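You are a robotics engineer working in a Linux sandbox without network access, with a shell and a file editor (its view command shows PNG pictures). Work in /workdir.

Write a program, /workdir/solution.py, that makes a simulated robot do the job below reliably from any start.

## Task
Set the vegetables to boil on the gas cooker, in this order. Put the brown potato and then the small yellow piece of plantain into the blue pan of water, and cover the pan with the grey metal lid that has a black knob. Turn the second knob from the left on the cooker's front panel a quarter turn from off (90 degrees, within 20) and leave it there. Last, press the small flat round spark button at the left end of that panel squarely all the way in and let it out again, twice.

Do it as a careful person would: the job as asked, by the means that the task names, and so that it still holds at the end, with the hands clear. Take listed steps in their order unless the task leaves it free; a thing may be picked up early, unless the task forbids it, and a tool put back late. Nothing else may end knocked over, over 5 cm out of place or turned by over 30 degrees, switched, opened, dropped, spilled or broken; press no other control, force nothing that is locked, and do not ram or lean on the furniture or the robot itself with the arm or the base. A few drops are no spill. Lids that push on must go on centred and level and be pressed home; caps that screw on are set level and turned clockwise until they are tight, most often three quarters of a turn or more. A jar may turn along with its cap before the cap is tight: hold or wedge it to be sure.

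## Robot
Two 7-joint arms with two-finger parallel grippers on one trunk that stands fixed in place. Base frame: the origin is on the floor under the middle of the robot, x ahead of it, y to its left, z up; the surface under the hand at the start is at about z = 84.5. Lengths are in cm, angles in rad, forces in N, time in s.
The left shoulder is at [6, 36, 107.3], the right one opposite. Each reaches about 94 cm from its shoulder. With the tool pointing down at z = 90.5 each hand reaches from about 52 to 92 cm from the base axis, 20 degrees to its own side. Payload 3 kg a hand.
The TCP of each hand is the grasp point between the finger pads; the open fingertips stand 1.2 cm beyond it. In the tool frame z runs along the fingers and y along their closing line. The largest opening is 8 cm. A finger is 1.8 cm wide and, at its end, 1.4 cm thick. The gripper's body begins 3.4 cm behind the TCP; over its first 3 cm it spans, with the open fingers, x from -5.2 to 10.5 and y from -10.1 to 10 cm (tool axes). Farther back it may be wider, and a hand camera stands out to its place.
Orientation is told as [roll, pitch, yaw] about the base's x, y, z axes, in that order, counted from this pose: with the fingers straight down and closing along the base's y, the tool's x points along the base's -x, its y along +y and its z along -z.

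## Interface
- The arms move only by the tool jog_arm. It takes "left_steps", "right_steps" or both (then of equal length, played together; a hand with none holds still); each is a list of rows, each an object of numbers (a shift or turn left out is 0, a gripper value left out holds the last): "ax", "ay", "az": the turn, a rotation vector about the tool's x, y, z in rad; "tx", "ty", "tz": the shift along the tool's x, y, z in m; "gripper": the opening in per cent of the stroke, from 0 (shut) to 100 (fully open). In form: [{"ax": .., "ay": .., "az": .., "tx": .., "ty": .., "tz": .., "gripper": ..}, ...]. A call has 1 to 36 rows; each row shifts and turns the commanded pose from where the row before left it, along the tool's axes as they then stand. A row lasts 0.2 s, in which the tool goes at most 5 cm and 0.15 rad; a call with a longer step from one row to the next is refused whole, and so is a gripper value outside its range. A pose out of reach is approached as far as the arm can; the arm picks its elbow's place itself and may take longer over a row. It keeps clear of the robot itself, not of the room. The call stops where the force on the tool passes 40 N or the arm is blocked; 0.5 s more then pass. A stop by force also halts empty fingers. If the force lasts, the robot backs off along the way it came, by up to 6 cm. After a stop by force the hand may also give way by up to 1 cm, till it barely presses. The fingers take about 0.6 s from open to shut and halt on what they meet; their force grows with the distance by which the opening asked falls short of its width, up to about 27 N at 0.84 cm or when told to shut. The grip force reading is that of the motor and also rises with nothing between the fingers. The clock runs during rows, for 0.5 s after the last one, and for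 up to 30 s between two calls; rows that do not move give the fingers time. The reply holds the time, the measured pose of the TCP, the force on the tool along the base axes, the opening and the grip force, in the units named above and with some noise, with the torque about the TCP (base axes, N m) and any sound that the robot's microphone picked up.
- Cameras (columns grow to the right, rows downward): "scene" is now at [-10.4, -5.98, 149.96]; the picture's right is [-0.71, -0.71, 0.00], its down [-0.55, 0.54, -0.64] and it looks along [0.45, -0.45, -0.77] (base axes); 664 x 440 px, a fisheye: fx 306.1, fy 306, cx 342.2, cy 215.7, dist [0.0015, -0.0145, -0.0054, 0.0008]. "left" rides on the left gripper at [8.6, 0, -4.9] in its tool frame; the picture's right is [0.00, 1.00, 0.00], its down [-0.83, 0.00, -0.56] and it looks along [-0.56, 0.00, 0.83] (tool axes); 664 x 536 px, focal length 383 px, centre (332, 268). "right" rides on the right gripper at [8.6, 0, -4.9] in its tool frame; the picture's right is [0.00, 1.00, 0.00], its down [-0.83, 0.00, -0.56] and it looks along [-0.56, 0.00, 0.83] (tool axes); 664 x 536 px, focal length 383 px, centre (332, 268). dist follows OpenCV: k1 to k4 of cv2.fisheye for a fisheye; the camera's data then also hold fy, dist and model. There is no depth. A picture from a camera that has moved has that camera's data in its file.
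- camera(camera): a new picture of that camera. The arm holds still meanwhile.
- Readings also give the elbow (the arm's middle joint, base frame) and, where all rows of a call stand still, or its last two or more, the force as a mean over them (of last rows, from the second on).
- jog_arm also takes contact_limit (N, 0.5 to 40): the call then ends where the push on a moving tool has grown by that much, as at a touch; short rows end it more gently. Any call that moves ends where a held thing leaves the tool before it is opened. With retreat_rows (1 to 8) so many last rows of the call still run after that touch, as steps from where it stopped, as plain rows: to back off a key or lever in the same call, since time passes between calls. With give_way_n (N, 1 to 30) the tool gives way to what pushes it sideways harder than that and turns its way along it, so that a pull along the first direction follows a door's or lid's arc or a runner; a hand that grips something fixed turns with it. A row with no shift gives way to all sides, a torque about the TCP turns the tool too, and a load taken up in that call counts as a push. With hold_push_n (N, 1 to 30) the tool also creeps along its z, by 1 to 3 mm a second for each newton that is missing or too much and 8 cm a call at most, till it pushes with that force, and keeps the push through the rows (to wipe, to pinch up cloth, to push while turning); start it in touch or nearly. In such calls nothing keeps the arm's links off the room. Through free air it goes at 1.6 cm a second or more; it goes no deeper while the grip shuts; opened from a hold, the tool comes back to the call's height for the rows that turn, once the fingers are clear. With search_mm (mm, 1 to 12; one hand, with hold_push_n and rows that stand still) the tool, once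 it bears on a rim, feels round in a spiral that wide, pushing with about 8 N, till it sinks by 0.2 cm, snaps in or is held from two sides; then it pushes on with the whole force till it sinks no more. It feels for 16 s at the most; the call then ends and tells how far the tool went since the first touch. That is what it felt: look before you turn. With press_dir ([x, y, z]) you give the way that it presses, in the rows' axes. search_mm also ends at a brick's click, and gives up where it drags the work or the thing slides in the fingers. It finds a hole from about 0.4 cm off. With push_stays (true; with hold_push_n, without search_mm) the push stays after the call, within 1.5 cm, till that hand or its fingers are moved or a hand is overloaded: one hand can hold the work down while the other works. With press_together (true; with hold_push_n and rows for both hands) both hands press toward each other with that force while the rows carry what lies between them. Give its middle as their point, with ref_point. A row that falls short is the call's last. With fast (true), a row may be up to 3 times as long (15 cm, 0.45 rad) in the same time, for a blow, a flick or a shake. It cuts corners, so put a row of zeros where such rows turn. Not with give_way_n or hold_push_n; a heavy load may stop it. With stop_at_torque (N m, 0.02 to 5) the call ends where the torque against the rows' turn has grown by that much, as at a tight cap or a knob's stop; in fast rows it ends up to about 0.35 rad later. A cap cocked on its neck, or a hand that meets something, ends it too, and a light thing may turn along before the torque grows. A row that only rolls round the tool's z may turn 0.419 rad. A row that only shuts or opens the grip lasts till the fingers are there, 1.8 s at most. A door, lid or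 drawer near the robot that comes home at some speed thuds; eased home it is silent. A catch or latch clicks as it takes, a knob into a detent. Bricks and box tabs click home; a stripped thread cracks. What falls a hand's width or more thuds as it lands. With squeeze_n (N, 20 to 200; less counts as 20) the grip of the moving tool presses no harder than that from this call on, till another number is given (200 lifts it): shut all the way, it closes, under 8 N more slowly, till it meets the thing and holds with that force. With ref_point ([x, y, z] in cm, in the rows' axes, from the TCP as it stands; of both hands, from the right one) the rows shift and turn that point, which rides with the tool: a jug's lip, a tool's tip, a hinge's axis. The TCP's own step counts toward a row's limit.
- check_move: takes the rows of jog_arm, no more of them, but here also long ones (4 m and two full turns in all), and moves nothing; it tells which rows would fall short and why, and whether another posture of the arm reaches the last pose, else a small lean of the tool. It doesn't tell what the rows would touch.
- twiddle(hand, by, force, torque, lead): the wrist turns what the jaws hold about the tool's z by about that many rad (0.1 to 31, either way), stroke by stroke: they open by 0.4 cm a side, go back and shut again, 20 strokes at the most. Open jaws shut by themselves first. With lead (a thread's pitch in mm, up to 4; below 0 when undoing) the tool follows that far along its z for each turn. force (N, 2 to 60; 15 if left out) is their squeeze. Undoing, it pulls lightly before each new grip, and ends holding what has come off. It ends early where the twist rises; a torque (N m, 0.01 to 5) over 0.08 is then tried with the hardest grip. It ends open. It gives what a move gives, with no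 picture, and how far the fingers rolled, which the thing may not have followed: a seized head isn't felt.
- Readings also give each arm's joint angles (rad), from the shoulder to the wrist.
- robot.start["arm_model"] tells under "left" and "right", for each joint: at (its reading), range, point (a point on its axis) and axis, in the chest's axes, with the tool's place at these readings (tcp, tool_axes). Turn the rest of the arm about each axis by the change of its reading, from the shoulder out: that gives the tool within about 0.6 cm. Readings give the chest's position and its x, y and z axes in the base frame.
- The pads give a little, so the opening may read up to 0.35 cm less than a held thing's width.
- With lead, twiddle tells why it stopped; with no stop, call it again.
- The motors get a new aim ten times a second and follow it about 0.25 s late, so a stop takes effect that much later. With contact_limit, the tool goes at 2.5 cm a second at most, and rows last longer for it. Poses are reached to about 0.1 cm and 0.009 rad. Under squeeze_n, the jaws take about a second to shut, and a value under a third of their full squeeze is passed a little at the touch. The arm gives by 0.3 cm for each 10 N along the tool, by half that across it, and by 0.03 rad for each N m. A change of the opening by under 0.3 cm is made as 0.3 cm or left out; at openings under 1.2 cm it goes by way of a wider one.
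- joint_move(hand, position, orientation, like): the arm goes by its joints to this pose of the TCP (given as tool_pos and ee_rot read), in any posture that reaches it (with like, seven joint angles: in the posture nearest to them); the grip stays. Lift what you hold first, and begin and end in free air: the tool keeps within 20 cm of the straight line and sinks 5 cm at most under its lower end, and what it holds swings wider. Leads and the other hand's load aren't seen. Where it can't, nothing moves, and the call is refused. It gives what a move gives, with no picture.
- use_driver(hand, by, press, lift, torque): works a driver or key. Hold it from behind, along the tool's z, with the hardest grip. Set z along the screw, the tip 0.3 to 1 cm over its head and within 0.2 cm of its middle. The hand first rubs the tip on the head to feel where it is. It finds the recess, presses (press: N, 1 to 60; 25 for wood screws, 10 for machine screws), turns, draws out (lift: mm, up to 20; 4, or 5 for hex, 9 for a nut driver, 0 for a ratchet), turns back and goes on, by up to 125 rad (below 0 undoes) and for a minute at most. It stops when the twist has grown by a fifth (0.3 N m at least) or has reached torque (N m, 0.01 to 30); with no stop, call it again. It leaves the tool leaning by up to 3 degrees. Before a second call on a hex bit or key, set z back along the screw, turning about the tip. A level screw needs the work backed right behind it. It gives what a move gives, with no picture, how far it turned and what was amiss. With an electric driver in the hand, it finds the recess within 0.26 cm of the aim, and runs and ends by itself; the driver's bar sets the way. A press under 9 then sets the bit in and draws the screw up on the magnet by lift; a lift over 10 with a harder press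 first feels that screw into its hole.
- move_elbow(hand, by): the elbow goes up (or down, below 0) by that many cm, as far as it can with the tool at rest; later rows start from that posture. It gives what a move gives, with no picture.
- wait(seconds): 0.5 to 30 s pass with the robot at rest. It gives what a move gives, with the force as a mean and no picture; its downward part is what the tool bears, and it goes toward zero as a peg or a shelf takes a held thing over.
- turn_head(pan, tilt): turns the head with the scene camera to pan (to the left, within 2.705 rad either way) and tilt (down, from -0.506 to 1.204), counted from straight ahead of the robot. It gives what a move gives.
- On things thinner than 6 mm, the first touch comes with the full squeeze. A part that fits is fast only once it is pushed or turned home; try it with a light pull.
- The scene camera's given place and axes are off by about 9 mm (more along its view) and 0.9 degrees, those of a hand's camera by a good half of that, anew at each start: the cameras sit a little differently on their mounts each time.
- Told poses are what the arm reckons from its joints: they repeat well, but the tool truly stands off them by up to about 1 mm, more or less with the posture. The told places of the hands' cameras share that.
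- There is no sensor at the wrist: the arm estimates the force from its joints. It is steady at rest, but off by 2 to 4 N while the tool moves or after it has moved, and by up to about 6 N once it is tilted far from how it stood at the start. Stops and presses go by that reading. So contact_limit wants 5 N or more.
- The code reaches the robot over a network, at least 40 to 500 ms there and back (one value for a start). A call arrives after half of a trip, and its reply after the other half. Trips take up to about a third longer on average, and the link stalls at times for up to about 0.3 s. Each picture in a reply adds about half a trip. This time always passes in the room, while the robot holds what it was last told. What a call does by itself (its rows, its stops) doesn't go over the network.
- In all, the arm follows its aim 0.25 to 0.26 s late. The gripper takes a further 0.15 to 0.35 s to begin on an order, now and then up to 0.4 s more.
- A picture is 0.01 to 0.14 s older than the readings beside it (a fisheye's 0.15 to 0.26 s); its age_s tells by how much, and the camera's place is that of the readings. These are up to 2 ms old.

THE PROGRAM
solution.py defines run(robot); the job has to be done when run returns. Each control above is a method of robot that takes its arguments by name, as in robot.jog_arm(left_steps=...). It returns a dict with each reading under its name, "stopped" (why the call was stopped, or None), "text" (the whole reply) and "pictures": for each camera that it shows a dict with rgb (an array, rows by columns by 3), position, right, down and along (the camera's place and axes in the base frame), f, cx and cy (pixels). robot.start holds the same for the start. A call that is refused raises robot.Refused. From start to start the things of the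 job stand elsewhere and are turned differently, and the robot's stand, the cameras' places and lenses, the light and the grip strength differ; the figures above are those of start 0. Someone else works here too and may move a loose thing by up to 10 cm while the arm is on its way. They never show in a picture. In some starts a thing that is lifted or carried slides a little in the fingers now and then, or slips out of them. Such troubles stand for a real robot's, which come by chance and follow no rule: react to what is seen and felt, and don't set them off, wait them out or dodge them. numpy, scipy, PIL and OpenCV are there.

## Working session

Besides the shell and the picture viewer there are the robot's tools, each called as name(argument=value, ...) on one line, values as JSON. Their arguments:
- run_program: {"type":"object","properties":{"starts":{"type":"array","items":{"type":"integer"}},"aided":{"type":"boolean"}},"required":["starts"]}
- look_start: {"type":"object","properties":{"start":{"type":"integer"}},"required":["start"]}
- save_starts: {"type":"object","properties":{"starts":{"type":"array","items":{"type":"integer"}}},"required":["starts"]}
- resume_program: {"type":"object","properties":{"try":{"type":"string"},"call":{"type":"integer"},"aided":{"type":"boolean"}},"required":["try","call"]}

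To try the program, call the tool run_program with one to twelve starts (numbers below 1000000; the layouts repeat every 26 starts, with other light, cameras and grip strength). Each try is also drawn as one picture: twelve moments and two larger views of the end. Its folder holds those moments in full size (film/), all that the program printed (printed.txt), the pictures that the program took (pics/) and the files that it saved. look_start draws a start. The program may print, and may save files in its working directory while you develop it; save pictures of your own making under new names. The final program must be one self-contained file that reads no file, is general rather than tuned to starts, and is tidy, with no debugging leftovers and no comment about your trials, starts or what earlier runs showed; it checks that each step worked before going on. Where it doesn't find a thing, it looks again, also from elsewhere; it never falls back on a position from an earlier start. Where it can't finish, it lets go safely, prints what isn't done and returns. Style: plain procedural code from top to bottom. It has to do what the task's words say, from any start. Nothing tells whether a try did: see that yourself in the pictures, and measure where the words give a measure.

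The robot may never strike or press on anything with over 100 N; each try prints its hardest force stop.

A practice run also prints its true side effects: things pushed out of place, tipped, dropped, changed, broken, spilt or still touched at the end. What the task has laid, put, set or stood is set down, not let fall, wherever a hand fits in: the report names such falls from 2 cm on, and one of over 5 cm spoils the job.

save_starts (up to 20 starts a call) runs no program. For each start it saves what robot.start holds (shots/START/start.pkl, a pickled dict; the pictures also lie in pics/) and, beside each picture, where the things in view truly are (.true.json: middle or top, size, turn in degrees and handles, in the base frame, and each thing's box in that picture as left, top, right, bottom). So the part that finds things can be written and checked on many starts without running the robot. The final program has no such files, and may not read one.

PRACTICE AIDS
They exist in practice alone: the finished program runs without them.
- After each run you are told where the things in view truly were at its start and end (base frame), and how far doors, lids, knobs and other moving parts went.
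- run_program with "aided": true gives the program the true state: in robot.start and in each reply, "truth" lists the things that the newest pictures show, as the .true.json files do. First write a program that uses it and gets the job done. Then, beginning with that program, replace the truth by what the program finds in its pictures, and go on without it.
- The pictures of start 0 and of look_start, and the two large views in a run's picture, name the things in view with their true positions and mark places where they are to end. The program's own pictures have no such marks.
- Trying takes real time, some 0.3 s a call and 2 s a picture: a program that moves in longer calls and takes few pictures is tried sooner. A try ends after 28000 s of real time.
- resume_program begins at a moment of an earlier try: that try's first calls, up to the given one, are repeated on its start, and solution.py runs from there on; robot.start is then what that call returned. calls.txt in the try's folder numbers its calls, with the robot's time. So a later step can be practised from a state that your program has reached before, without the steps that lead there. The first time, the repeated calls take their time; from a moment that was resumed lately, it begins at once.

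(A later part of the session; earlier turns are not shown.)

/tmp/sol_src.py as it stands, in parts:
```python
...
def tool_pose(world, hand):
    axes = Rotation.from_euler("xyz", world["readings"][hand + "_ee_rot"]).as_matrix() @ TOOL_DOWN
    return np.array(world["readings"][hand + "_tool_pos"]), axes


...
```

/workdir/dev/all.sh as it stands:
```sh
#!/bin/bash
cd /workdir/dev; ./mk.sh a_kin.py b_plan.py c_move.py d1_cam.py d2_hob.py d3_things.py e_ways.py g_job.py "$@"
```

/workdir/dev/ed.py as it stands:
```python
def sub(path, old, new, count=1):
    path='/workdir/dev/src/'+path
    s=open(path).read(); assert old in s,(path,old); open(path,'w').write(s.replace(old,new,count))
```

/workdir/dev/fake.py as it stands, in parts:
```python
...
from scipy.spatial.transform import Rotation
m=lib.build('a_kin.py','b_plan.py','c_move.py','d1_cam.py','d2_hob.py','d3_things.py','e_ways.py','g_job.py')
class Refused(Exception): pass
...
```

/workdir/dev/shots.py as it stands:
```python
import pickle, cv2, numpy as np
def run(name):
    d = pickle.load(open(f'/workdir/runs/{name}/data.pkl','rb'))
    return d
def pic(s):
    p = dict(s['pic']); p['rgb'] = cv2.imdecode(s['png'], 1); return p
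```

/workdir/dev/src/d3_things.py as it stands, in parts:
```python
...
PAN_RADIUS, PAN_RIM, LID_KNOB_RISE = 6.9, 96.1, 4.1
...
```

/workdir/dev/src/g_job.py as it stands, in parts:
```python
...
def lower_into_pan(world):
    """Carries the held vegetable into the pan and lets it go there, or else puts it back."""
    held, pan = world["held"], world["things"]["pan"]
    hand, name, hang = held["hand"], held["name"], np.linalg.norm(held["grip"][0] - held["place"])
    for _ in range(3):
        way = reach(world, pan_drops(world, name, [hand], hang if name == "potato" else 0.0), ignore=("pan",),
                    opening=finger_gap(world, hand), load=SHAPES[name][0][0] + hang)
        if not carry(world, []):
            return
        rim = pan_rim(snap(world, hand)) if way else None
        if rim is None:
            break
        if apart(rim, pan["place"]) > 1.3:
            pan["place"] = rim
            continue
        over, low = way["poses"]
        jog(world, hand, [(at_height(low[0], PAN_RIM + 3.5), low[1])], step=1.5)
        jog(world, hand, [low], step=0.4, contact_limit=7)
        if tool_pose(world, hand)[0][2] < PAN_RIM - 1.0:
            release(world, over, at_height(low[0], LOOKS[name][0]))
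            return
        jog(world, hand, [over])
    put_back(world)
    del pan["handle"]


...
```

```bash
cd /workdir/runs; sed 's/[a-z]* joints allow a turn about the tool.s z of: \[[^]]*\]//; s/the force on the tool changed by.*//' 130_start294/log.txt | sed -n 276,325p | cut -c1-170; cd ../dev; cat r2.py; python r2.py 130_start294 15,16,26,28,33,43 3 440; cp ../view/a.png ../view/b.png; python r2.py 130_start308 9,10,25,32,42,44 3 440
```

```text
154 t222 joint l lower_into_pan>reach>travel [17.9, 3.6, 102.6] w 3.32 10.5 F [-3.1, -0.7, -0.4] 
   = reach -> {'hand': 'left', 'cost': 5.36, 'total': 7.16} cpu 2.0
155 pic 42 left put_in_pan>lower_into_pan>carry>holds>plantain_in_hand>snap
   = plantain_in_hand left -> True cpu 0.0
156 pic 43 left put_in_pan>lower_into_pan>snap
   = pan_rim -> [18.92, 6.42, 96.1] cpu 0.0
157 t223 jog_a l lower_into_pan>jog [17.9, 3.5, 99.6] w 3.32 9.8 F [-2.1, -0.4, -0.5]  
158 t226 jog_a l lower_into_pan>jog [17.9, 3.5, 95.4] w 3.3 9.9 F [-2.0, -1.0, 0.3]  STOP stopped in row 13 (left hand): 
159 t227 jog_a l lower_into_pan>jog [17.9, 3.5, 102.6] w 3.3 9.6 F [-0.9, -2.4, -1.0]  
160 t228 jog_a l lower_into_pan>reach>jog [19.0, 3.4, 102.6] w 3.3 10.0 F [-1.9, -1.7, -0.2]  
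   = reach -> {'hand': 'left', 'cost': 5.32, 'total': 6.11} cpu 0.0
161 pic 44 left put_in_pan>lower_into_pan>carry>holds>plantain_in_hand>snap
   = plantain_in_hand left -> True cpu 0.0
162 pic 45 left put_in_pan>lower_into_pan>snap
   = pan_rim -> [18.88, 6.44, 96.1] cpu 0.0
163 t230 jog_a l lower_into_pan>jog [18.9, 3.4, 99.6] w 3.3 9.4 F [-1.8, -1.6, -0.4]  
164 t233 jog_a l lower_into_pan>jog [18.9, 3.4, 95.2] w 3.3 9.8 F [-3.4, 0.2, -0.6]  STOP stopped in row 14 (left hand): 
165 t235 jog_a l lower_into_pan>jog [18.9, 3.4, 102.7] w 3.32 9.6 F [-1.1, -0.6, 0.2]  
166 t236 jog_a l lower_into_pan>reach>jog [18.9, 3.4, 102.5] w 3.32 10.0 F [-0.6, -1.7, -0.6]  
   = reach -> {'hand': 'left', 'cost': 5.32, 'total': 5.98} cpu 0.0
167 pic 46 left put_in_pan>lower_into_pan>carry>holds>plantain_in_hand>snap
   = plantain_in_hand left -> True cpu 0.0
168 pic 47 left put_in_pan>lower_into_pan>snap
   = pan_rim -> [18.89, 6.42, 96.1] cpu 0.0
169 t237 jog_a l lower_into_pan>jog [19.0, 3.4, 99.6] w 3.32 9.5 F [-1.0, -0.6, -0.7]  
170 t240 jog_a l lower_into_pan>jog [19.0, 3.3, 95.0] w 3.32 10.1 F [-1.3, -1.8, -0.3]  STOP stopped in row 14 (left hand): 
171 t242 jog_a l lower_into_pan>release>set_fingers [19.0, 3.4, 95.0] w 4.71 0.1 F [-1.8, -1.5, 0.1]  
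172 t243 jog_a l lower_into_pan>release>jog [18.9, 3.3, 102.6] w 4.71 0.1 F [-0.2, 0.1, 0.1]  
173 t244 jog_a l lower_into_pan>release>set_fingers [18.9, 3.3, 102.6] w 8.01 0.2 F [-0.1, 0.2, 0.4]  
174 t248 jog_a l view_pan>look_round>reach_view>reach>jog [15.4, 9.8, 106.9] w 8.01 0.1 F [-0.2, -2.2, 1.0]  
   = reach -> {'hand': 'left', 'cost': 0.0, 'total': 1.08} cpu 0.1
175 t248 jog_a l view_pan>look_round>jog [15.5, 9.8, 106.8] w 8.01 0.1 F [-2.3, -1.7, 0.3]  
176 pic 48 left put_in_pan>view_pan>look_round>snap
177 t250 jog_a l view_pan>look_round>jog [18.0, 1.5, 106.8] w 8.01 0.0 F [-2.2, -2.2, -0.5]  
178 pic 49 left put_in_pan>view_pan>look_round>snap
179 t251 jog_a l view_pan>look_round>jog [9.8, 3.5, 105.8] w 8.01 0.1 F [-0.1, -3.0, 0.4]  
180 pic 50 left put_in_pan>view_pan>look_round>snap
   = pan_rim -> [18.94, 6.35, 96.1] cpu 0.0
   = pan_rim -> [18.94, 6.41, 96.1] cpu 0.0
   = pan_rim -> [18.96, 6.4, 96.1] cpu 0.0
   = pan_handle -> [-0.0, -1.0, 0.0] cpu 0.1
   = glimpse plantain -> [20.51, 1.71, 89.9] cpu 0.1
   = glimpse plantain -> [20.35, 2.09, 89.9] cpu 0.1
   = glimpse plantain -> [20.78, 1.83, 89.9] cpu 0.1
181 t255 joint l locate>inspect>look_round>reach_view>reach>park>travel [9.2, 14.9, 99.4] w 8.01 0.1 F [-1.4, -0.7, 1.3] 
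182 t257 joint l locate>inspect>look_round>reach_view>reach>park>travel [6.0, 22.6, 99.1] w 8.01 0.1 F [-1.1, -1.6, -1.0] 
183 t258 joint l locate>inspect>look_round>reach_view>reach>park>travel [-0.6, 24.4, 93.7] w 8.01 0.1 F [0.3, -1.2, 0.0] 
184 t260 joint l locate>inspect>look_round>reach_view>reach>park>travel [-5.1, 54.2, 97.7] w 8.01 0.0 F [-0.5, -1.9, -1.2] 
185 t263 joint l locate>inspect>look_round>reach_view>reach>park>travel [-25.0, 71.9, 101.3] w 8.01 0.1 F [-1.9, -0.3, 0.7] 
186 t265 joint l locate>inspect>look_round>reach_view>reach>park>travel [-47.8, 72.6, 104.5] w 8.01 0.1 F [-2.5, -2.0, -1.2] 
import shots, sheet, sys, cv2
name=sys.argv[1]; d=shots.run(name); idx=list(map(int,sys.argv[2].split(',')))
sheet.sheet([shots.pic(d['shots'][i])['rgb'][...,::-1].copy() for i in idx],'/workdir/view/a.png',int(sys.argv[3]) if len(sys.argv)>3 else 3,int(sys.argv[4]) if len(sys.argv)>4 else 480,[f"{i} {d['shots'][i]['tag'][-30:]}" for i in idx])
```

View /workdir/view/b.png

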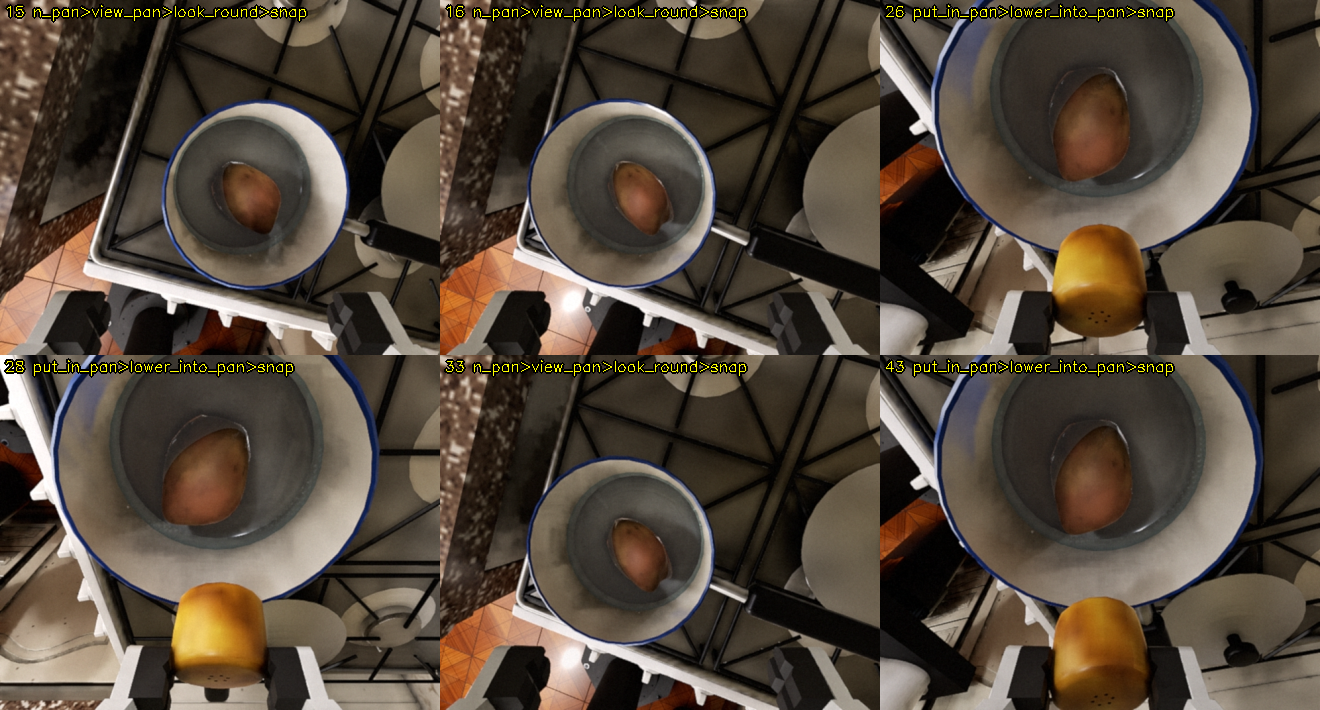

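View /workdir/view/a.png

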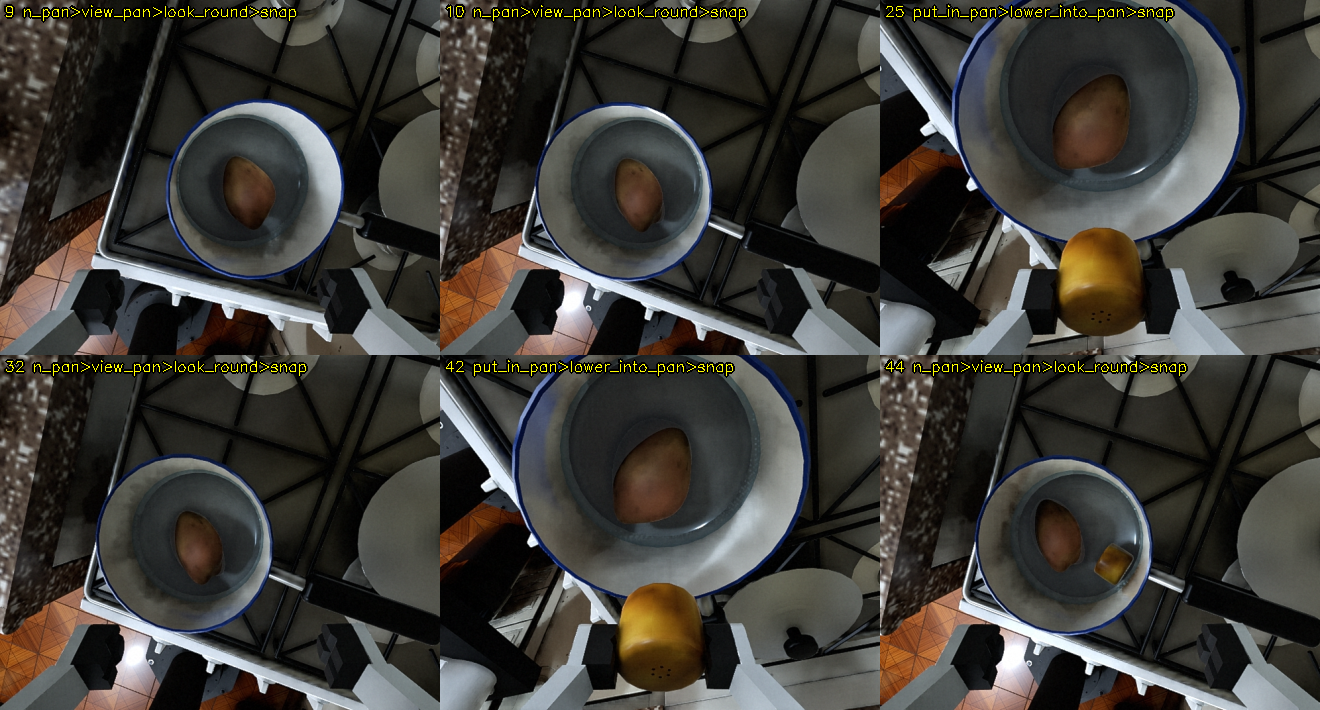

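```bash
cd /workdir/dev; python - <<'E'
from ed import sub
sub('g_job.py','''    """Carries the held vegetable into the pan and lets it go there, or else puts it back."""
''','''    """Carries the held vegetable into the pan and lets it go there, or else puts it back.

    It is let go deep in the pan, or where it comes to rest on what lies there already.
    """
''')
sub('g_job.py','''        if tool_pose(world, hand)[0][2] < PAN_RIM - 1.0:
''','''        if tool_pose(world, hand)[0][2] < PAN_RIM + (0.4 if world["in pan"] else -1.0):
''')
E
./all.sh z_debug.py; python fake.py 8
```

```text
8 None OK calls 128 j 40 cpu 11 takel2 lowel1 takel1 lowel1 taker2 turnr1 presr1 [] -0.9 first 0.1 0.1 8.2 door 3.3
```

run_program(starts=[294,320,334,299,305,286,302,295,289,297,300,306])

```text
start 294: the program ran to its end; ended at 293 s after 188 calls; force stops 0; side effects: none; picture: runs/131_start294/film.png
truly, at the start (base frame, cm): potato middle [90.7, 31.8, 91.2], turned 135.0 degrees; milk pan middle [72.0, -4.4, 91.9], turned -90.0 degrees; fried plantain piece middle [69.5, 29.2, 89.9], turned 126.0 degrees; pot lid middle [79.5, -21.0, 89.9], turned -90.0 degrees; front left ring knob middle [53.5, -3.7, 79.8], turned to 0.0 degrees (shut 0.0, open 150.0); spark button middle [54.3, 11.6, 79.6], slid to -0.0 (shut 0.0, open 0.3); burner cap middle [72.0, -21.0, 86.3], turned -90.0 degrees; back right ring knob middle [53.5, -19.7, 79.8], turned to 0.0 degrees (shut 0.0, open 150.0); front right ring knob middle [53.5, -11.7, 79.8], turned to 0.0 degrees (shut 0.0, open 150.0); pan support middle [83.5, -21.0, 86.1], turned -90.0 degrees; oven knob middle [53.5, -28.2, 79.8], turned to 0.0 degrees (shut 0.0, open 190.0); pan support middle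 [83.5, 2.6, 86.1], turned -90.0 degrees; back left ring knob middle [53.5, 4.3, 79.8], turned to 0.0 degrees (shut 0.0, open 150.0)
truly, at the end (base frame, cm): milk pan middle [72.0, -4.4, 91.9], turned -90.0 degrees; pot lid middle [71.9, 2.8, 98.4], turned -87.0 degrees; front left ring knob middle [53.5, -3.7, 79.8], turned to 89.7 degrees (shut 0.0, open 150.0); spark button middle [54.3, 11.6, 79.6], slid to -0.0 (shut 0.0, open 0.3); oven knob middle [53.5, -28.2, 79.8], turned to 0.0 degrees (shut 0.0, open 190.0); back right ring knob middle [53.5, -19.7, 79.8], turned to 0.0 degrees (shut 0.0, open 150.0)
truly, parts that move: front left ring knob turns from 0 (shut) to 150 (open) degrees: 0 at the start, 0 to 89.7 on the way, 89.7 at the end; spark button slides from 0 (shut) to 3 (open) mm: -0 at the start, -0 to 3 on the way, -0 at the end; back right ring knob turns from 0 (shut) to 150 (open) degrees: 0 at the start, 0 to 0 on the way, 0 at the end; front right ring knob turns from 0 (shut) to 150 (open) degrees: 0 at the start, 0 to 0 on the way, 0 at the end; oven knob turns from 0 (shut) to 190 (open) degrees: 0 at the start, 0 to 0 on the way, 0 at the end; back left ring knob turns from 0 (shut) to 150 (open) degrees: 0 at the start, 0 to 0 on the way, 0 at the end; sink cupboard right door turns from 0 (shut) to 105 (open) degrees: 0 at the start, 0 to 0 on the way, 0 at the end; hot tap turns from 0 (shut) to 120 (open) degrees: 0 at the start, 0 to 0 on the way, 0 at the end
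All steps are done.

start 320: the program ran to its end; ended at 296 s after 169 calls; force stops 0; side effects: none; picture: runs/131_start320/film.png
truly, at the start (base frame, cm): potato middle [90.7, 31.8, 91.2], turned 135.0 degrees; milk pan middle [72.0, -4.4, 91.9], turned -90.0 degrees; fried plantain piece middle [69.5, 29.2, 89.9], turned 126.0 degrees; pot lid middle [79.5, -21.0, 89.9], turned -90.0 degrees; front left ring knob middle [53.5, -3.7, 79.8], turned to 0.0 degrees (shut 0.0, open 150.0); spark button middle [54.3, 11.6, 79.6], slid to -0.0 (shut 0.0, open 0.3); burner cap middle [72.0, -21.0, 86.3], turned -90.0 degrees; front right ring knob middle [53.5, -11.7, 79.8], turned to 0.0 degrees (shut 0.0, open 150.0); back right ring knob middle [53.5, -19.7, 79.8], turned to 0.0 degrees (shut 0.0, open 150.0); oven knob middle [53.5, -28.2, 79.8], turned to 0.0 degrees (shut 0.0, open 190.0)
truly, at the end (base frame, cm): potato middle [71.2, 0.3, 90.5], turned 86.0 degrees; milk pan middle [72.1, -4.5, 91.9], turned -90.0 degrees; fried plantain piece middle [69.8, 5.8, 89.4], turned 149.0 degrees; pot lid middle [72.2, 2.7, 98.4], turned -90.0 degrees; front left ring knob middle [53.5, -3.7, 79.8], turned to 89.8 degrees (shut 0.0, open 150.0); spark button middle [54.3, 11.6, 79.6], slid to -0.0 (shut 0.0, open 0.3); oven knob middle [53.5, -28.2, 79.8], turned to 0.0 degrees (shut 0.0, open 190.0); back right ring knob middle [53.5, -19.7, 79.8], turned to 0.0 degrees (shut 0.0, open 150.0)
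truly, parts that move: front left ring knob turns from 0 (shut) to 150 (open) degrees: 0 at the start, 0 to 89.8 on the way, 89.8 at the end; spark button slides from 0 (shut) to 3 (open) mm: -0 at the start, -0 to 3 on the way, -0 at the end; front right ring knob turns from 0 (shut) to 150 (open) degrees: 0 at the start, 0 to 0 on the way, 0 at the end; back right ring knob turns from 0 (shut) to 150 (open) degrees: 0 at the start, 0 to 0 on the way, 0 at the end; oven knob turns from 0 (shut) to 190 (open) degrees: 0 at the start, 0 to 0 on the way, 0 at the end; back left ring knob turns from 0 (shut) to 150 (open) degrees: 0 at the start, 0 to 0 on the way, 0 at the end; oven door turns from 0 (shut) to 88 (open) degrees: -0 at the start, -0 to -0 on the way, -0 at the end
All steps are done.

start 334: the program ran to its end; ended at 299 s after 200 calls; force stops 0; side effects: plantain piece broken; picture: runs/131_start334/film.png
truly, at the start (base frame, cm): potato middle [89.3, 34.6, 91.2], turned 108.0 degrees; milk pan middle [72.0, -4.4, 91.9], turned -90.0 degrees; fried plantain piece middle [69.1, 28.1, 89.9], turned 139.0 degrees; pot lid middle [79.5, -21.0, 89.9], turned -90.0 degrees; front left ring knob middle [53.5, -3.7, 79.8], turned to 0.0 degrees (shut 0.0, open 150.0); spark button middle [54.3, 11.6, 79.6], slid to -0.0 (shut 0.0, open 0.3); burner cap middle [72.0, -21.0, 86.3], turned -90.0 degrees; pan support middle [83.5, -21.0, 86.1], turned -90.0 degrees; glass cupboard right door middle [61.1, 68.5, 160.0], turned to 84.0 degrees (shut 0.0, open 120.0); back right ring knob middle [53.5, -19.7, 79.8], turned to 0.0 degrees (shut 0.0, open 150.0); front right ring knob middle [53.5, -11.7, 79.8], turned to 0.0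 degrees (shut 0.0, open 150.0); oven knob middle [53.5, -28.2, 79.8], turned to 0.0 degrees (shut 0.0, open 190.0)
truly, at the end (base frame, cm): milk pan middle [72.0, -4.4, 91.9], turned -90.0 degrees; pot lid middle [72.1, 2.8, 98.4], turned -90.0 degrees; front left ring knob middle [53.5, -3.7, 79.8], turned to 89.9 degrees (shut 0.0, open 150.0); spark button middle [54.3, 11.6, 79.6], slid to -0.0 (shut 0.0, open 0.3); oven knob middle [53.5, -28.2, 79.8], turned to 0.0 degrees (shut 0.0, open 190.0); back right ring knob middle [53.5, -19.7, 79.8], turned to 0.0 degrees (shut 0.0, open 150.0)
truly, parts that move: front left ring knob turns from 0 (shut) to 150 (open) degrees: 0 at the start, 0 to 89.9 on the way, 89.9 at the end; spark button slides from 0 (shut) to 3 (open) mm: -0 at the start, -0 to 3 on the way, -0 at the end; glass cupboard right door turns from 0 (shut) to 120 (open) degrees: 84 at the start, 84 to 84 on the way, 84 at the end; back right ring knob turns from 0 (shut) to 150 (open) degrees: 0 at the start, 0 to 0 on the way, 0 at the end; front right ring knob turns from 0 (shut) to 150 (open) degrees: 0 at the start, 0 to 0 on the way, 0 at the end; oven knob turns from 0 (shut) to 190 (open) degrees: 0 at the start, 0 to 0 on the way, 0 at the end; back left ring knob turns from 0 (shut) to 150 (open) degrees: 0 at the start, 0 to 0 on the way, 0 at the end; tap spout turns from -50 (shut) to 50 (open) degrees: -42 at the start, -42 to -42 on the way, -42 at the end
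All steps are done.

start 299: the program ran to its end; ended at 355 s after 192 calls; force stops 0; side effects: none; picture: runs/131_start299/film.png
truly, at the start (base frame, cm): potato middle [96.0, -11.4, 91.2], turned 5.0 degrees; milk pan middle [77.0, -49.4, 91.9], turned -90.0 degrees; fried plantain piece middle [71.1, -18.8, 89.9], turned -82.0 degrees; pot lid middle [84.5, -66.0, 89.9], turned -90.0 degrees; front left ring knob middle [58.5, -48.7, 79.8], turned to 0.0 degrees (shut 0.0, open 150.0); spark button middle [59.3, -33.4, 79.6], slid to -0.0 (shut 0.0, open 0.3); glass cupboard right door middle [66.1, 23.5, 160.0], turned to 84.0 degrees (shut 0.0, open 120.0)
truly, at the end (base frame, cm): potato middle [79.3, -42.6, 90.5], turned -89.0 degrees; milk pan middle [77.0, -49.4, 91.9], turned -90.0 degrees; fried plantain piece middle [74.7, -43.6, 89.4], turned -89.0 degrees; pot lid middle [77.0, -42.5, 98.4], turned -90.0 degrees; front left ring knob middle [58.5, -48.7, 79.8], turned to 90.1 degrees (shut 0.0, open 150.0); spark button middle [59.3, -33.4, 79.6], slid to -0.0 (shut 0.0, open 0.3)
truly, parts that move: front left ring knob turns from 0 (shut) to 150 (open) degrees: 0 at the start, 0 to 90.1 on the way, 90.1 at the end; spark button slides from 0 (shut) to 3 (open) mm: -0 at the start, -0 to 3 on the way, -0 at the end; glass cupboard right door turns from 0 (shut) to 120 (open) degrees: 84 at the start, 84 to 84 on the way, 84 at the end; front right ring knob turns from 0 (shut) to 150 (open) degrees: 0 at the start, 0 to 0 on the way, 0 at the end; back left ring knob turns from 0 (shut) to 150 (open) degrees: 0 at the start, 0 to 0 on the way, 0 at the end; back right ring knob turns from 0 (shut)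 to 150 (open) degrees: 0 at the start, 0 to 0 on the way, 0 at the end; oven knob turns from 0 (shut) to 190 (open) degrees: 0 at the start, 0 to 0 on the way, 0 at the end; hot tap turns from 0 (shut) to 120 (open) degrees: 0 at the start, 0 to 0 on the way, 0 at the end
All steps are done.

start 305: the program ran to its end; ended at 287 s after 187 calls; force stops 0; side effects: none; picture: runs/131_start305/film.png
truly, at the start (base frame, cm): potato middle [90.8, -42.3, 91.2], turned -41.0 degrees; milk pan middle [47.8, -61.1, 91.9], turned -135.0 degrees; fried plantain piece middle [67.5, -38.5, 89.9], turned 79.0 degrees; pot lid middle [41.4, -78.1, 89.9], turned -135.0 degrees; front left ring knob middle [35.2, -47.5, 79.8], turned to 0.0 degrees (shut 0.0, open 150.0); spark button middle [46.6, -37.3, 79.6], slid to -0.0 (shut 0.0, open 0.3); back left ring knob middle [40.8, -41.8, 79.8], turned to 0.0 degrees (shut 0.0, open 150.0)
truly, at the end (base frame, cm): milk pan middle [47.8, -61.1, 91.9], turned -135.0 degrees; front left ring knob middle [35.2, -47.5, 79.8], turned to 89.6 degrees (shut 0.0, open 150.0); spark button middle [46.6, -37.3, 79.6], slid to -0.0 (shut 0.0, open 0.3); oven knob middle [17.9, -64.8, 79.8], turned to 0.0 degrees (shut 0.0, open 190.0)
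truly, parts that move: front left ring knob turns from 0 (shut) to 150 (open) degrees: 0 at the start, 0 to 89.6 on the way, 89.6 at the end; spark button slides from 0 (shut) to 3 (open) mm: -0 at the start, -0 to 3 on the way, -0 at the end; back left ring knob turns from 0 (shut) to 150 (open) degrees: 0 at the start, 0 to 0 on the way, 0 at the end; front right ring knob turns from 0 (shut) to 150 (open) degrees: 0 at the start, 0 to 0 on the way, 0 at the end; back right ring knob turns from 0 (shut) to 150 (open) degrees: 0 at the start, 0 to 0 on the way, 0 at the end; hot tap turns from 0 (shut) to 120 (open) degrees: 0 at the start, 0 to 0 on the way, 0 at the end; oven door turns from 0 (shut) to 88 (open) degrees: -0 at the start, -0 to -0 on the way, -0 at the end; oven knob turns from 0 (shut) to 190 (open) degrees: 0 at the start, 0 to 0 on the way, 0 at the end
All steps are done.

start 286: the program ran to its end; ended at 389 s after 195 calls; force stops 0; side effects: none; picture: runs/131_start286/film.png
truly, at the start (base frame, cm): potato middle [84.1, -40.8, 91.2], turned 142.0 degrees; milk pan middle [44.3, -57.6, 91.9], turned -135.0 degrees; fried plantain piece middle [63.0, -17.7, 89.9], turned -49.0 degrees; pot lid middle [37.8, -74.6, 89.9], turned -135.0 degrees; front left ring knob middle [31.7, -44.0, 79.8], turned to 0.0 degrees (shut 0.0, open 150.0); spark button middle [43.1, -33.7, 79.6], slid to -0.0 (shut 0.0, open 0.3); back left ring knob middle [37.3, -38.3, 79.8], turned to 0.0 degrees (shut 0.0, open 150.0); front right ring knob middle [26.0, -49.6, 79.8], turned to 0.0 degrees (shut 0.0, open 150.0)
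truly, at the end (base frame, cm): milk pan middle [44.3, -57.6, 91.9], turned -135.0 degrees; pot lid middle [49.3, -52.7, 98.4], turned -135.0 degrees; front left ring knob middle [31.7, -44.0, 79.8], turned to 87.4 degrees (shut 0.0, open 150.0); spark button middle [43.1, -33.7, 79.6], slid to -0.0 (shut 0.0, open 0.3); oven knob middle [14.3, -61.3, 79.8], turned to 0.0 degrees (shut 0.0, open 190.0); back right ring knob middle [20.4, -55.3, 79.8], turned to 0.0 degrees (shut 0.0, open 150.0); burner cap middle [32.5, -69.3, 86.3], turned -135.0 degrees; front right ring knob middle [26.0, -49.6, 79.8], turned to 0.0 degrees (shut 0.0, open 150.0)
truly, parts that move: front left ring knob turns from 0 (shut) to 150 (open) degrees: 0 at the start, 0 to 87.4 on the way, 87.4 at the end; spark button slides from 0 (shut) to 3 (open) mm: -0 at the start, -0 to 3 on the way, -0 at the end; back left ring knob turns from 0 (shut) to 150 (open) degrees: 0 at the start, 0 to 0 on the way, 0 at the end; front right ring knob turns from 0 (shut) to 150 (open) degrees: 0 at the start, 0 to 0 on the way, 0 at the end; back right ring knob turns from 0 (shut) to 150 (open) degrees: 0 at the start, 0 to 0 on the way, 0 at the end; hot tap turns from 0 (shut) to 120 (open) degrees: 0 at the start, 0 to 0 on the way, 0 at the end; oven door turns from 0 (shut) to 88 (open) degrees: -0 at the start, -0 to -0 on the way, -0 at the end; oven knob turns from 0 (shut) to 190 (open) degrees: 0 at the start, 0 to 0 on the way, 0 at the end
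All steps are done.

start 302: the program ran to its end; ended at 342 s after 205 calls; force stops 0; side effects: none; picture: runs/131_start302/film.png
truly, at the start (base frame, cm): potato middle [95.9, 27.9, 91.2], turned -65.0 degrees; milk pan middle [82.0, -14.4, 91.9], turned -90.0 degrees; fried plantain piece middle [74.7, 24.4, 89.9], turned 6.0 degrees; pot lid middle [89.5, -31.0, 89.9], turned -90.0 degrees; front left ring knob middle [63.5, -13.7, 79.8], turned to 0.0 degrees (shut 0.0, open 150.0); spark button middle [64.3, 1.6, 79.6], slid to -0.0 (shut 0.0, open 0.3); burner cap middle [82.0, -31.0, 86.3], turned -90.0 degrees
truly, at the end (base frame, cm): milk pan middle [81.9, -14.3, 91.9], turned -87.0 degrees; pot lid middle [81.5, -7.3, 98.4], turned -90.0 degrees; front left ring knob middle [63.5, -13.7, 79.8], turned to 89.8 degrees (shut 0.0, open 150.0); spark button middle [64.3, 1.6, 79.6], slid to -0.0 (shut 0.0, open 0.3)
truly, parts that move: front left ring knob turns from 0 (shut) to 150 (open) degrees: 0 at the start, 0 to 89.8 on the way, 89.8 at the end; spark button slides from 0 (shut) to 3 (open) mm: -0 at the start, -0 to 3 on the way, -0 at the end; front right ring knob turns from 0 (shut) to 150 (open) degrees: 0 at the start, 0 to 0 on the way, 0 at the end; back right ring knob turns from 0 (shut) to 150 (open) degrees: 0 at the start, 0 to 0 on the way, 0 at the end; oven knob turns from 0 (shut) to 190 (open) degrees: 0 at the start, 0 to 0 on the way, 0 at the end; back left ring knob turns from 0 (shut) to 150 (open) degrees: 0 at the start, 0 to 0 on the way, 0 at the end; hot tap turns from 0 (shut) to 120 (open) degrees: 0 at the start, 0 to 0 on the way, 0 at the end; oven door turns from 0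 (shut) to 88 (open) degrees: -0 at the start, -0 to -0 on the way, -0 at the end
All steps are done.

start 295: the program ran to its end; ended at 268 s after 174 calls; force stops 0; side effects: none; picture: runs/131_start295/film.png
truly, at the start (base frame, cm): potato middle [89.4, 19.6, 91.2], turned 153.0 degrees; milk pan middle [77.0, -19.4, 91.9], turned -90.0 degrees; fried plantain piece middle [72.3, 20.5, 89.9], turned -72.0 degrees; pot lid middle [84.5, -36.0, 89.9], turned -90.0 degrees; front left ring knob middle [58.5, -18.7, 79.8], turned to 0.0 degrees (shut 0.0, open 150.0); spark button middle [59.3, -3.4, 79.6], slid to -0.0 (shut 0.0, open 0.3)
truly, at the end (base frame, cm): milk pan middle [76.5, -18.8, 91.9], turned -92.0 degrees; pot lid middle [76.6, -11.7, 98.4], turned -90.0 degrees; front left ring knob middle [58.5, -18.7, 79.8], turned to 89.5 degrees (shut 0.0, open 150.0); spark button middle [59.3, -3.4, 79.6], slid to -0.0 (shut 0.0, open 0.3)
truly, parts that move: front left ring knob turns from 0 (shut) to 150 (open) degrees: 0 at the start, 0 to 89.5 on the way, 89.5 at the end; spark button slides from 0 (shut) to 3 (open) mm: -0 at the start, -0 to 3 on the way, -0 at the end; front right ring knob turns from 0 (shut) to 150 (open) degrees: 0 at the start, 0 to 0 on the way, 0 at the end; back right ring knob turns from 0 (shut) to 150 (open) degrees: 0 at the start, 0 to 0 on the way, 0 at the end; back left ring knob turns from 0 (shut) to 150 (open) degrees: 0 at the start, 0 to 0 on the way, 0 at the end; oven knob turns from 0 (shut) to 190 (open) degrees: 0 at the start, 0 to 0 on the way, 0 at the end; oven door turns from 0 (shut) to 88 (open) degrees: -0 at the start, -0 to -0 on the way, -0 at the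 end; coffee maker lid turns from 0 (shut) to 82 (open) degrees: 8.8 at the start, 8.8 to 8.8 on the way, 8.8 at the end
All steps are done.

start 289: the program ran to its end; ended at 282 s after 176 calls; force stops 0; side effects: none; picture: runs/131_start289/film.png
truly, at the start (base frame, cm): potato middle [91.8, 27.3, 91.2], turned -35.0 degrees; milk pan middle [72.0, -14.4, 91.9], turned -90.0 degrees; fried plantain piece middle [62.9, 20.9, 89.9], turned -66.0 degrees; pot lid middle [79.5, -31.0, 89.9], turned -90.0 degrees; front left ring knob middle [53.5, -13.7, 79.8], turned to 0.0 degrees (shut 0.0, open 150.0); spark button middle [54.3, 1.6, 79.6], slid to -0.0 (shut 0.0, open 0.3); burner cap middle [72.0, -31.0, 86.3], turned -90.0 degrees; pan support middle [83.5, -31.0, 86.1], turned -90.0 degrees; back right ring knob middle [53.5, -29.7, 79.8], turned to 0.0 degrees (shut 0.0, open 150.0); oven knob middle [53.5, -38.2, 79.8], turned to 0.0 degrees (shut 0.0, open 190.0); front right ring knob middle [53.5, -21.7, 79.8], turned to 0.0 degrees (shut 0.0, open 150.0)
truly, at the end (base frame, cm): milk pan middle [72.0, -14.4, 91.9], turned -90.0 degrees; pot lid middle [71.9, -7.2, 98.4], turned -93.0 degrees; front left ring knob middle [53.5, -13.7, 79.8], turned to 90.0 degrees (shut 0.0, open 150.0); spark button middle [54.3, 1.6, 79.6], slid to -0.0 (shut 0.0, open 0.3)
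truly, parts that move: front left ring knob turns from 0 (shut) to 150 (open) degrees: 0 at the start, 0 to 90 on the way, 90 at the end; spark button slides from 0 (shut) to 3 (open) mm: -0 at the start, -0 to 3 on the way, -0 at the end; back right ring knob turns from 0 (shut) to 150 (open) degrees: 0 at the start, 0 to 0 on the way, 0 at the end; oven knob turns from 0 (shut) to 190 (open) degrees: 0 at the start, 0 to 0 on the way, 0 at the end; front right ring knob turns from 0 (shut) to 150 (open) degrees: 0 at the start, 0 to 0 on the way, 0 at the end; back left ring knob turns from 0 (shut) to 150 (open) degrees: 0 at the start, 0 to 0 on the way, 0 at the end; hot tap turns from 0 (shut) to 120 (open) degrees: 0 at the start, 0 to 0 on the way, 0 at the end; oven door turns from 0 (shut) to 88 (open) degrees: -0 at the start, -0 to -0 on the way, -0 at the end
All steps are done.

start 297: the program ran to its end; ended at 262 s after 166 calls; force stops 0; side effects: none; picture: runs/131_start297/film.png
truly, at the start (base frame, cm): potato middle [82.3, 35.3, 91.2], turned -49.0 degrees; milk pan middle [77.0, -4.4, 91.9], turned -90.0 degrees; fried plantain piece middle [63.8, 33.6, 89.9], turned 154.0 degrees; pot lid middle [84.5, -21.0, 89.9], turned -90.0 degrees; front left ring knob middle [58.5, -3.7, 79.8], turned to 0.0 degrees (shut 0.0, open 150.0); spark button middle [59.3, 11.6, 79.6], slid to -0.0 (shut 0.0, open 0.3)
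truly, at the end (base frame, cm): milk pan middle [77.0, -4.4, 91.9], turned -90.0 degrees; pot lid middle [77.1, 2.7, 98.4], turned -90.0 degrees; front left ring knob middle [58.5, -3.7, 79.8], turned to 90.0 degrees (shut 0.0, open 150.0); spark button middle [59.3, 11.6, 79.6], slid to -0.0 (shut 0.0, open 0.3)
truly, parts that move: front left ring knob turns from 0 (shut) to 150 (open) degrees: 0 at the start, 0 to 90 on the way, 90 at the end; spark button slides from 0 (shut) to 3 (open) mm: -0 at the start, -0 to 3 on the way, -0 at the end; oven knob turns from 0 (shut) to 190 (open) degrees: 0 at the start, 0 to 0 on the way, 0 at the end; back right ring knob turns from 0 (shut) to 150 (open) degrees: 0 at the start, 0 to 0 on the way, 0 at the end; back left ring knob turns from 0 (shut) to 150 (open) degrees: 0 at the start, 0 to 0 on the way, 0 at the end; front right ring knob turns from 0 (shut) to 150 (open) degrees: 0 at the start, 0 to 0 on the way, 0 at the end; oven door turns from 0 (shut) to 88 (open) degrees: -0 at the start, -0 to -0 on the way, -0 at the end; coffee maker lid turns from 0 (shut) to 82 (open) degrees: 8.8 at the start, 8.8 to 8.8 on the way, 8.8 at the end
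All steps are done.

start 300: the program ran to its end; ended at 287 s after 173 calls; force stops 0; side effects: none; picture: runs/131_start300/film.png
truly, at the start (base frame, cm): potato middle [90.6, 33.4, 91.2], turned -57.0 degrees; milk pan middle [77.0, -4.4, 91.9], turned -90.0 degrees; fried plantain piece middle [68.0, 39.0, 89.9], turned 35.0 degrees; pot lid middle [84.5, -21.0, 89.9], turned -90.0 degrees; front left ring knob middle [58.5, -3.7, 79.8], turned to 0.0 degrees (shut 0.0, open 150.0); spark button middle [59.3, 11.6, 79.6], slid to -0.0 (shut 0.0, open 0.3); front right ring knob middle [58.5, -11.7, 79.8], turned to 0.0 degrees (shut 0.0, open 150.0)
truly, at the end (base frame, cm): milk pan middle [77.0, -4.4, 91.9], turned -90.0 degrees; pot lid middle [77.0, 2.5, 98.4], turned -90.0 degrees; front left ring knob middle [58.5, -3.7, 79.8], turned to 90.2 degrees (shut 0.0, open 150.0); spark button middle [59.3, 11.6, 79.6], slid to -0.0 (shut 0.0, open 0.3); oven knob middle [58.5, -28.2, 79.8], turned to 0.0 degrees (shut 0.0, open 190.0); back right ring knob middle [58.5, -19.7, 79.8], turned to 0.0 degrees (shut 0.0, open 150.0)
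truly, parts that move: front left ring knob turns from 0 (shut) to 150 (open) degrees: 0 at the start, 0 to 90.2 on the way, 90.2 at the end; spark button slides from 0 (shut) to 3 (open) mm: -0 at the start, -0 to 3 on the way, -0 at the end; front right ring knob turns from 0 (shut) to 150 (open) degrees: 0 at the start, 0 to 0 on the way, 0 at the end; oven knob turns from 0 (shut) to 190 (open) degrees: 0 at the start, 0 to 0 on the way, 0 at the end; back right ring knob turns from 0 (shut) to 150 (open) degrees: 0 at the start, 0 to 0 on the way, 0 at the end; back left ring knob turns from 0 (shut) to 150 (open) degrees: 0 at the start, 0 to 0 on the way, 0 at the end; oven door turns from 0 (shut) to 88 (open) degrees: -0 at the start, -0 to -0 on the way, -0 at the end; hot tap turns from 0 (shut) to 120 (open) degrees: 0 at the start, 0 to 0 on the way, 0 at the end
All steps are done.

start 306: the program ran to its end; ended at 185 s after 145 calls; force stops 0; side effects: none; picture: runs/131_start306/film.png
truly, at the start (base frame, cm): potato middle [61.9, 27.0, 91.2], turned -14.0 degrees; milk pan middle [77.0, -9.4, 91.9], turned -90.0 degrees; fried plantain piece middle [93.0, 30.5, 89.9], turned 40.0 degrees; pot lid middle [84.5, -26.0, 89.9], turned -90.0 degrees; front left ring knob middle [58.5, -8.7, 79.8], turned to 0.0 degrees (shut 0.0, open 150.0); spark button middle [59.3, 6.6, 79.6], slid to -0.0 (shut 0.0, open 0.3)
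truly, at the end (base frame, cm): milk pan middle [77.0, -9.4, 91.9], turned -90.0 degrees; fried plantain piece middle [98.6, 25.0, 89.9], turned 35.0 degrees; pot lid middle [84.5, -26.0, 89.9], turned -90.0 degrees; front left ring knob middle [58.5, -8.7, 79.8], turned to 0.0 degrees (shut 0.0, open 150.0)
truly, parts that move: front left ring knob turns from 0 (shut) to 150 (open) degrees: 0 at the start, 0 to 0 on the way, 0 at the end; spark button slides from 0 (shut) to 3 (open) mm: -0 at the start, -0 to -0 on the way, -0 at the end; back left ring knob turns from 0 (shut) to 150 (open) degrees: 0 at the start, 0 to 0 on the way, 0 at the end; front right ring knob turns from 0 (shut) to 150 (open) degrees: 0 at the start, 0 to 0 on the way, 0 at the end; back right ring knob turns from 0 (shut) to 150 (open) degrees: 0 at the start, 0 to 0 on the way, 0 at the end; oven knob turns from 0 (shut) to 190 (open) degrees: 0 at the start, 0 to 0 on the way, 0 at the end; oven door turns from 0 (shut) to 88 (open) degrees: -0 at the start, -0 to -0 on the way, -0 at the end; hot tap turns from 0 (shut) to 120 (open) degrees: 0 at the start, 0 to 0 on the way, 0 at the end
Stopped: the plantain could not be put into the pan. Not done: plantain into the pan, lid on the pan, knob a quarter turn, spark button twice.
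```

```bash
cd /workdir/runs; grep -n "plantain\|close_gently\|lower_into\|take>\|carry>" 131_start334/log.txt | grep -v "glimpse\|= sight" | sed 's/the force on the tool changed by.*//' | cut -c1-170 | tail -45
```

```text
139:68 t100 joint l lower_into_pan>reach>travel [18.7, 4.7, 102.6] w 5.5 42.9 F [0.9, 0.8, -0.8] 
141:69 pic 17 left put_in_pan>lower_into_pan>snap
143:70 t101 jog_a l lower_into_pan>jog [18.7, 4.7, 99.5] w 5.5 42.8 F [0.5, 0.0, -0.2] 
144:71 t105 jog_a l lower_into_pan>jog [18.7, 4.6, 93.0] w 5.5 43.0 F [0.9, 0.2, -0.4] 
145:72 t106 jog_a l lower_into_pan>release>set_fingers [18.7, 4.7, 93.0] w 6.6 0.1 F [1.9, 1.1, -0.3] 
146:73 t108 jog_a l lower_into_pan>release>jog [18.6, 4.7, 102.5] w 6.6 0.1 F [0.0, 1.3, 0.5] 
147:74 t109 jog_a l lower_into_pan>release>set_fingers [18.7, 4.7, 102.6] w 8.01 0.1 F [0.2, 0.4, 0.5] 
183:   = measure plantain -> {'place': [15.73, 32.21, 90.17], 'closing': None} cpu 0.0
184:92 t129 jog_a l take>reach>jog [15.7, 32.2, 100.2] w 8.01 0.1 F [-0.2, -0.1, -0.1] 
186:93 pic 24 left put_in_pan>take>still_there>snap
189:   = still_there left plantain -> True cpu 0.1
190:94 t130 jog_a l take>set_fingers [15.7, 32.2, 100.2] w 6.01 0.1 F [0.4, -0.4, -0.1] 
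191:95 t131 jog_a l take>jog [15.8, 32.3, 96.1] w 6.01 0.0 F [0.4, 0.7, 0.3] 
192:96 pic 25 left put_in_pan>take>still_there>snap
195:   = still_there left plantain -> True cpu 0.1
196:97 t134 jog_a l take>jog [15.7, 32.1, 91.1] w 6.01 0.2 F [0.3, 1.2, -0.3] 
197:98 t138 jog_a l take>close_gently>set_fingers [15.7, 32.1, 91.1] w 3.1 0.1 F [0.7, 0.2, 0.1] STOP stopped in row 1 (left hand): the held thing left the tool; the comm
198:99 t140 wait l take>close_gently [15.7, 32.1, 91.1] w 3.1 0.0 F [0.7, 0.3, 0.2] 
199:100 t141 jog_a l take>close_gently>set_fingers [15.7, 32.1, 91.2] w 2.66 17.2 F [-1.0, 0.8, 3.8] 
200:101 t143 wait l take>close_gently [15.7, 32.1, 91.2] w 2.66 16.9 F [-0.8, 0.9, 3.7] 
201:102 t145 jog_a l take>jog [15.8, 32.1, 91.8] w 2.53 16.6 F [0.7, 0.7, -0.6] 
202:103 pic 26 left put_in_pan>take>holds>plantain_in_hand>snap
203:   = plantain_in_hand left -> True cpu 0.0
204:104 t146 jog_a l carry>jog [15.6, 32.3, 97.2] w 2.53 17.8 F [1.1, 0.2, -0.5] 
205:105 pic 27 left put_in_pan>carry>holds>plantain_in_hand>snap
206:   = plantain_in_hand left -> True cpu 0.0
207:106 t150 jog_a l lower_into_pan>reach>jog [21.3, 8.2, 102.5] w 2.53 17.8 F [1.5, 0.0, -0.6] 
209:107 pic 28 left put_in_pan>lower_into_pan>carry>holds>plantain_in_hand>snap
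210:   = plantain_in_hand left -> True cpu 0.0
211:108 pic 29 left put_in_pan>lower_into_pan>snap
213:109 t151 jog_a l lower_into_pan>jog [21.3, 8.2, 99.7] w 2.53 17.3 F [1.6, -0.2, -0.2] 
214:110 t155 jog_a l lower_into_pan>jog [21.2, 8.2, 92.8] w 2.53 17.2 F [0.9, -0.1, 0.3] 
215:111 t156 jog_a l lower_into_pan>release>set_fingers [21.2, 8.2, 92.8] w 4.73 0.1 F [0.9, -0.1, 0.5] 
216:112 t158 jog_a l lower_into_pan>release>jog [21.3, 8.2, 102.6] w 4.73 0.1 F [0.0, 1.6, -0.8] 
217:113 t159 jog_a l lower_into_pan>release>set_fingers [21.4, 8.2, 102.6] w 8.01 0.1 F [-0.2, -0.1, -1.4] 
258:135 t193 jog_a r move_lid>take>reach>jog [26.3, -17.1, 99.8] w 8.01 0.1 F [1.2, -0.4, -1.0] 
260:136 pic 36 right cover_pan>move_lid>take>still_there>snap
264:137 t195 jog_a r move_lid>take>set_fingers [26.3, -17.1, 99.9] w 5.5 0.1 F [1.0, -0.2, -0.9] 
265:138 t196 jog_a r move_lid>take>jog [26.3, -17.1, 96.8] w 5.5 0.1 F [1.1, -0.4, -1.5] 
266:139 pic 37 right cover_pan>move_lid>take>still_there>snap
270:140 t200 jog_a r move_lid>take>jog [26.3, -17.2, 91.9] w 5.5 0.1 F [-0.2, -0.5, 0.8] 
271:141 t201 jog_a r move_lid>take>set_fingers [26.3, -17.2, 91.9] w 3.21 43.2 F [-0.2, -0.5, 0.6] 
272:142 t202 jog_a r move_lid>take>jog [26.2, -17.0, 92.7] w 3.21 42.9 F [0.9, 0.0, -1.0] 
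273:143 t209 jog_a r move_lid>carry>jog [18.8, 6.6, 102.7] w 3.21 43.1 F [0.4, -1.9, -1.7] 
274:144 t213 jog_a r move_lid>carry>jog [18.7, 6.7, 100.4] w 3.21 42.7 F [1.1, -0.1, 0.0] STOP stopped in row 14 (right hand): 
```

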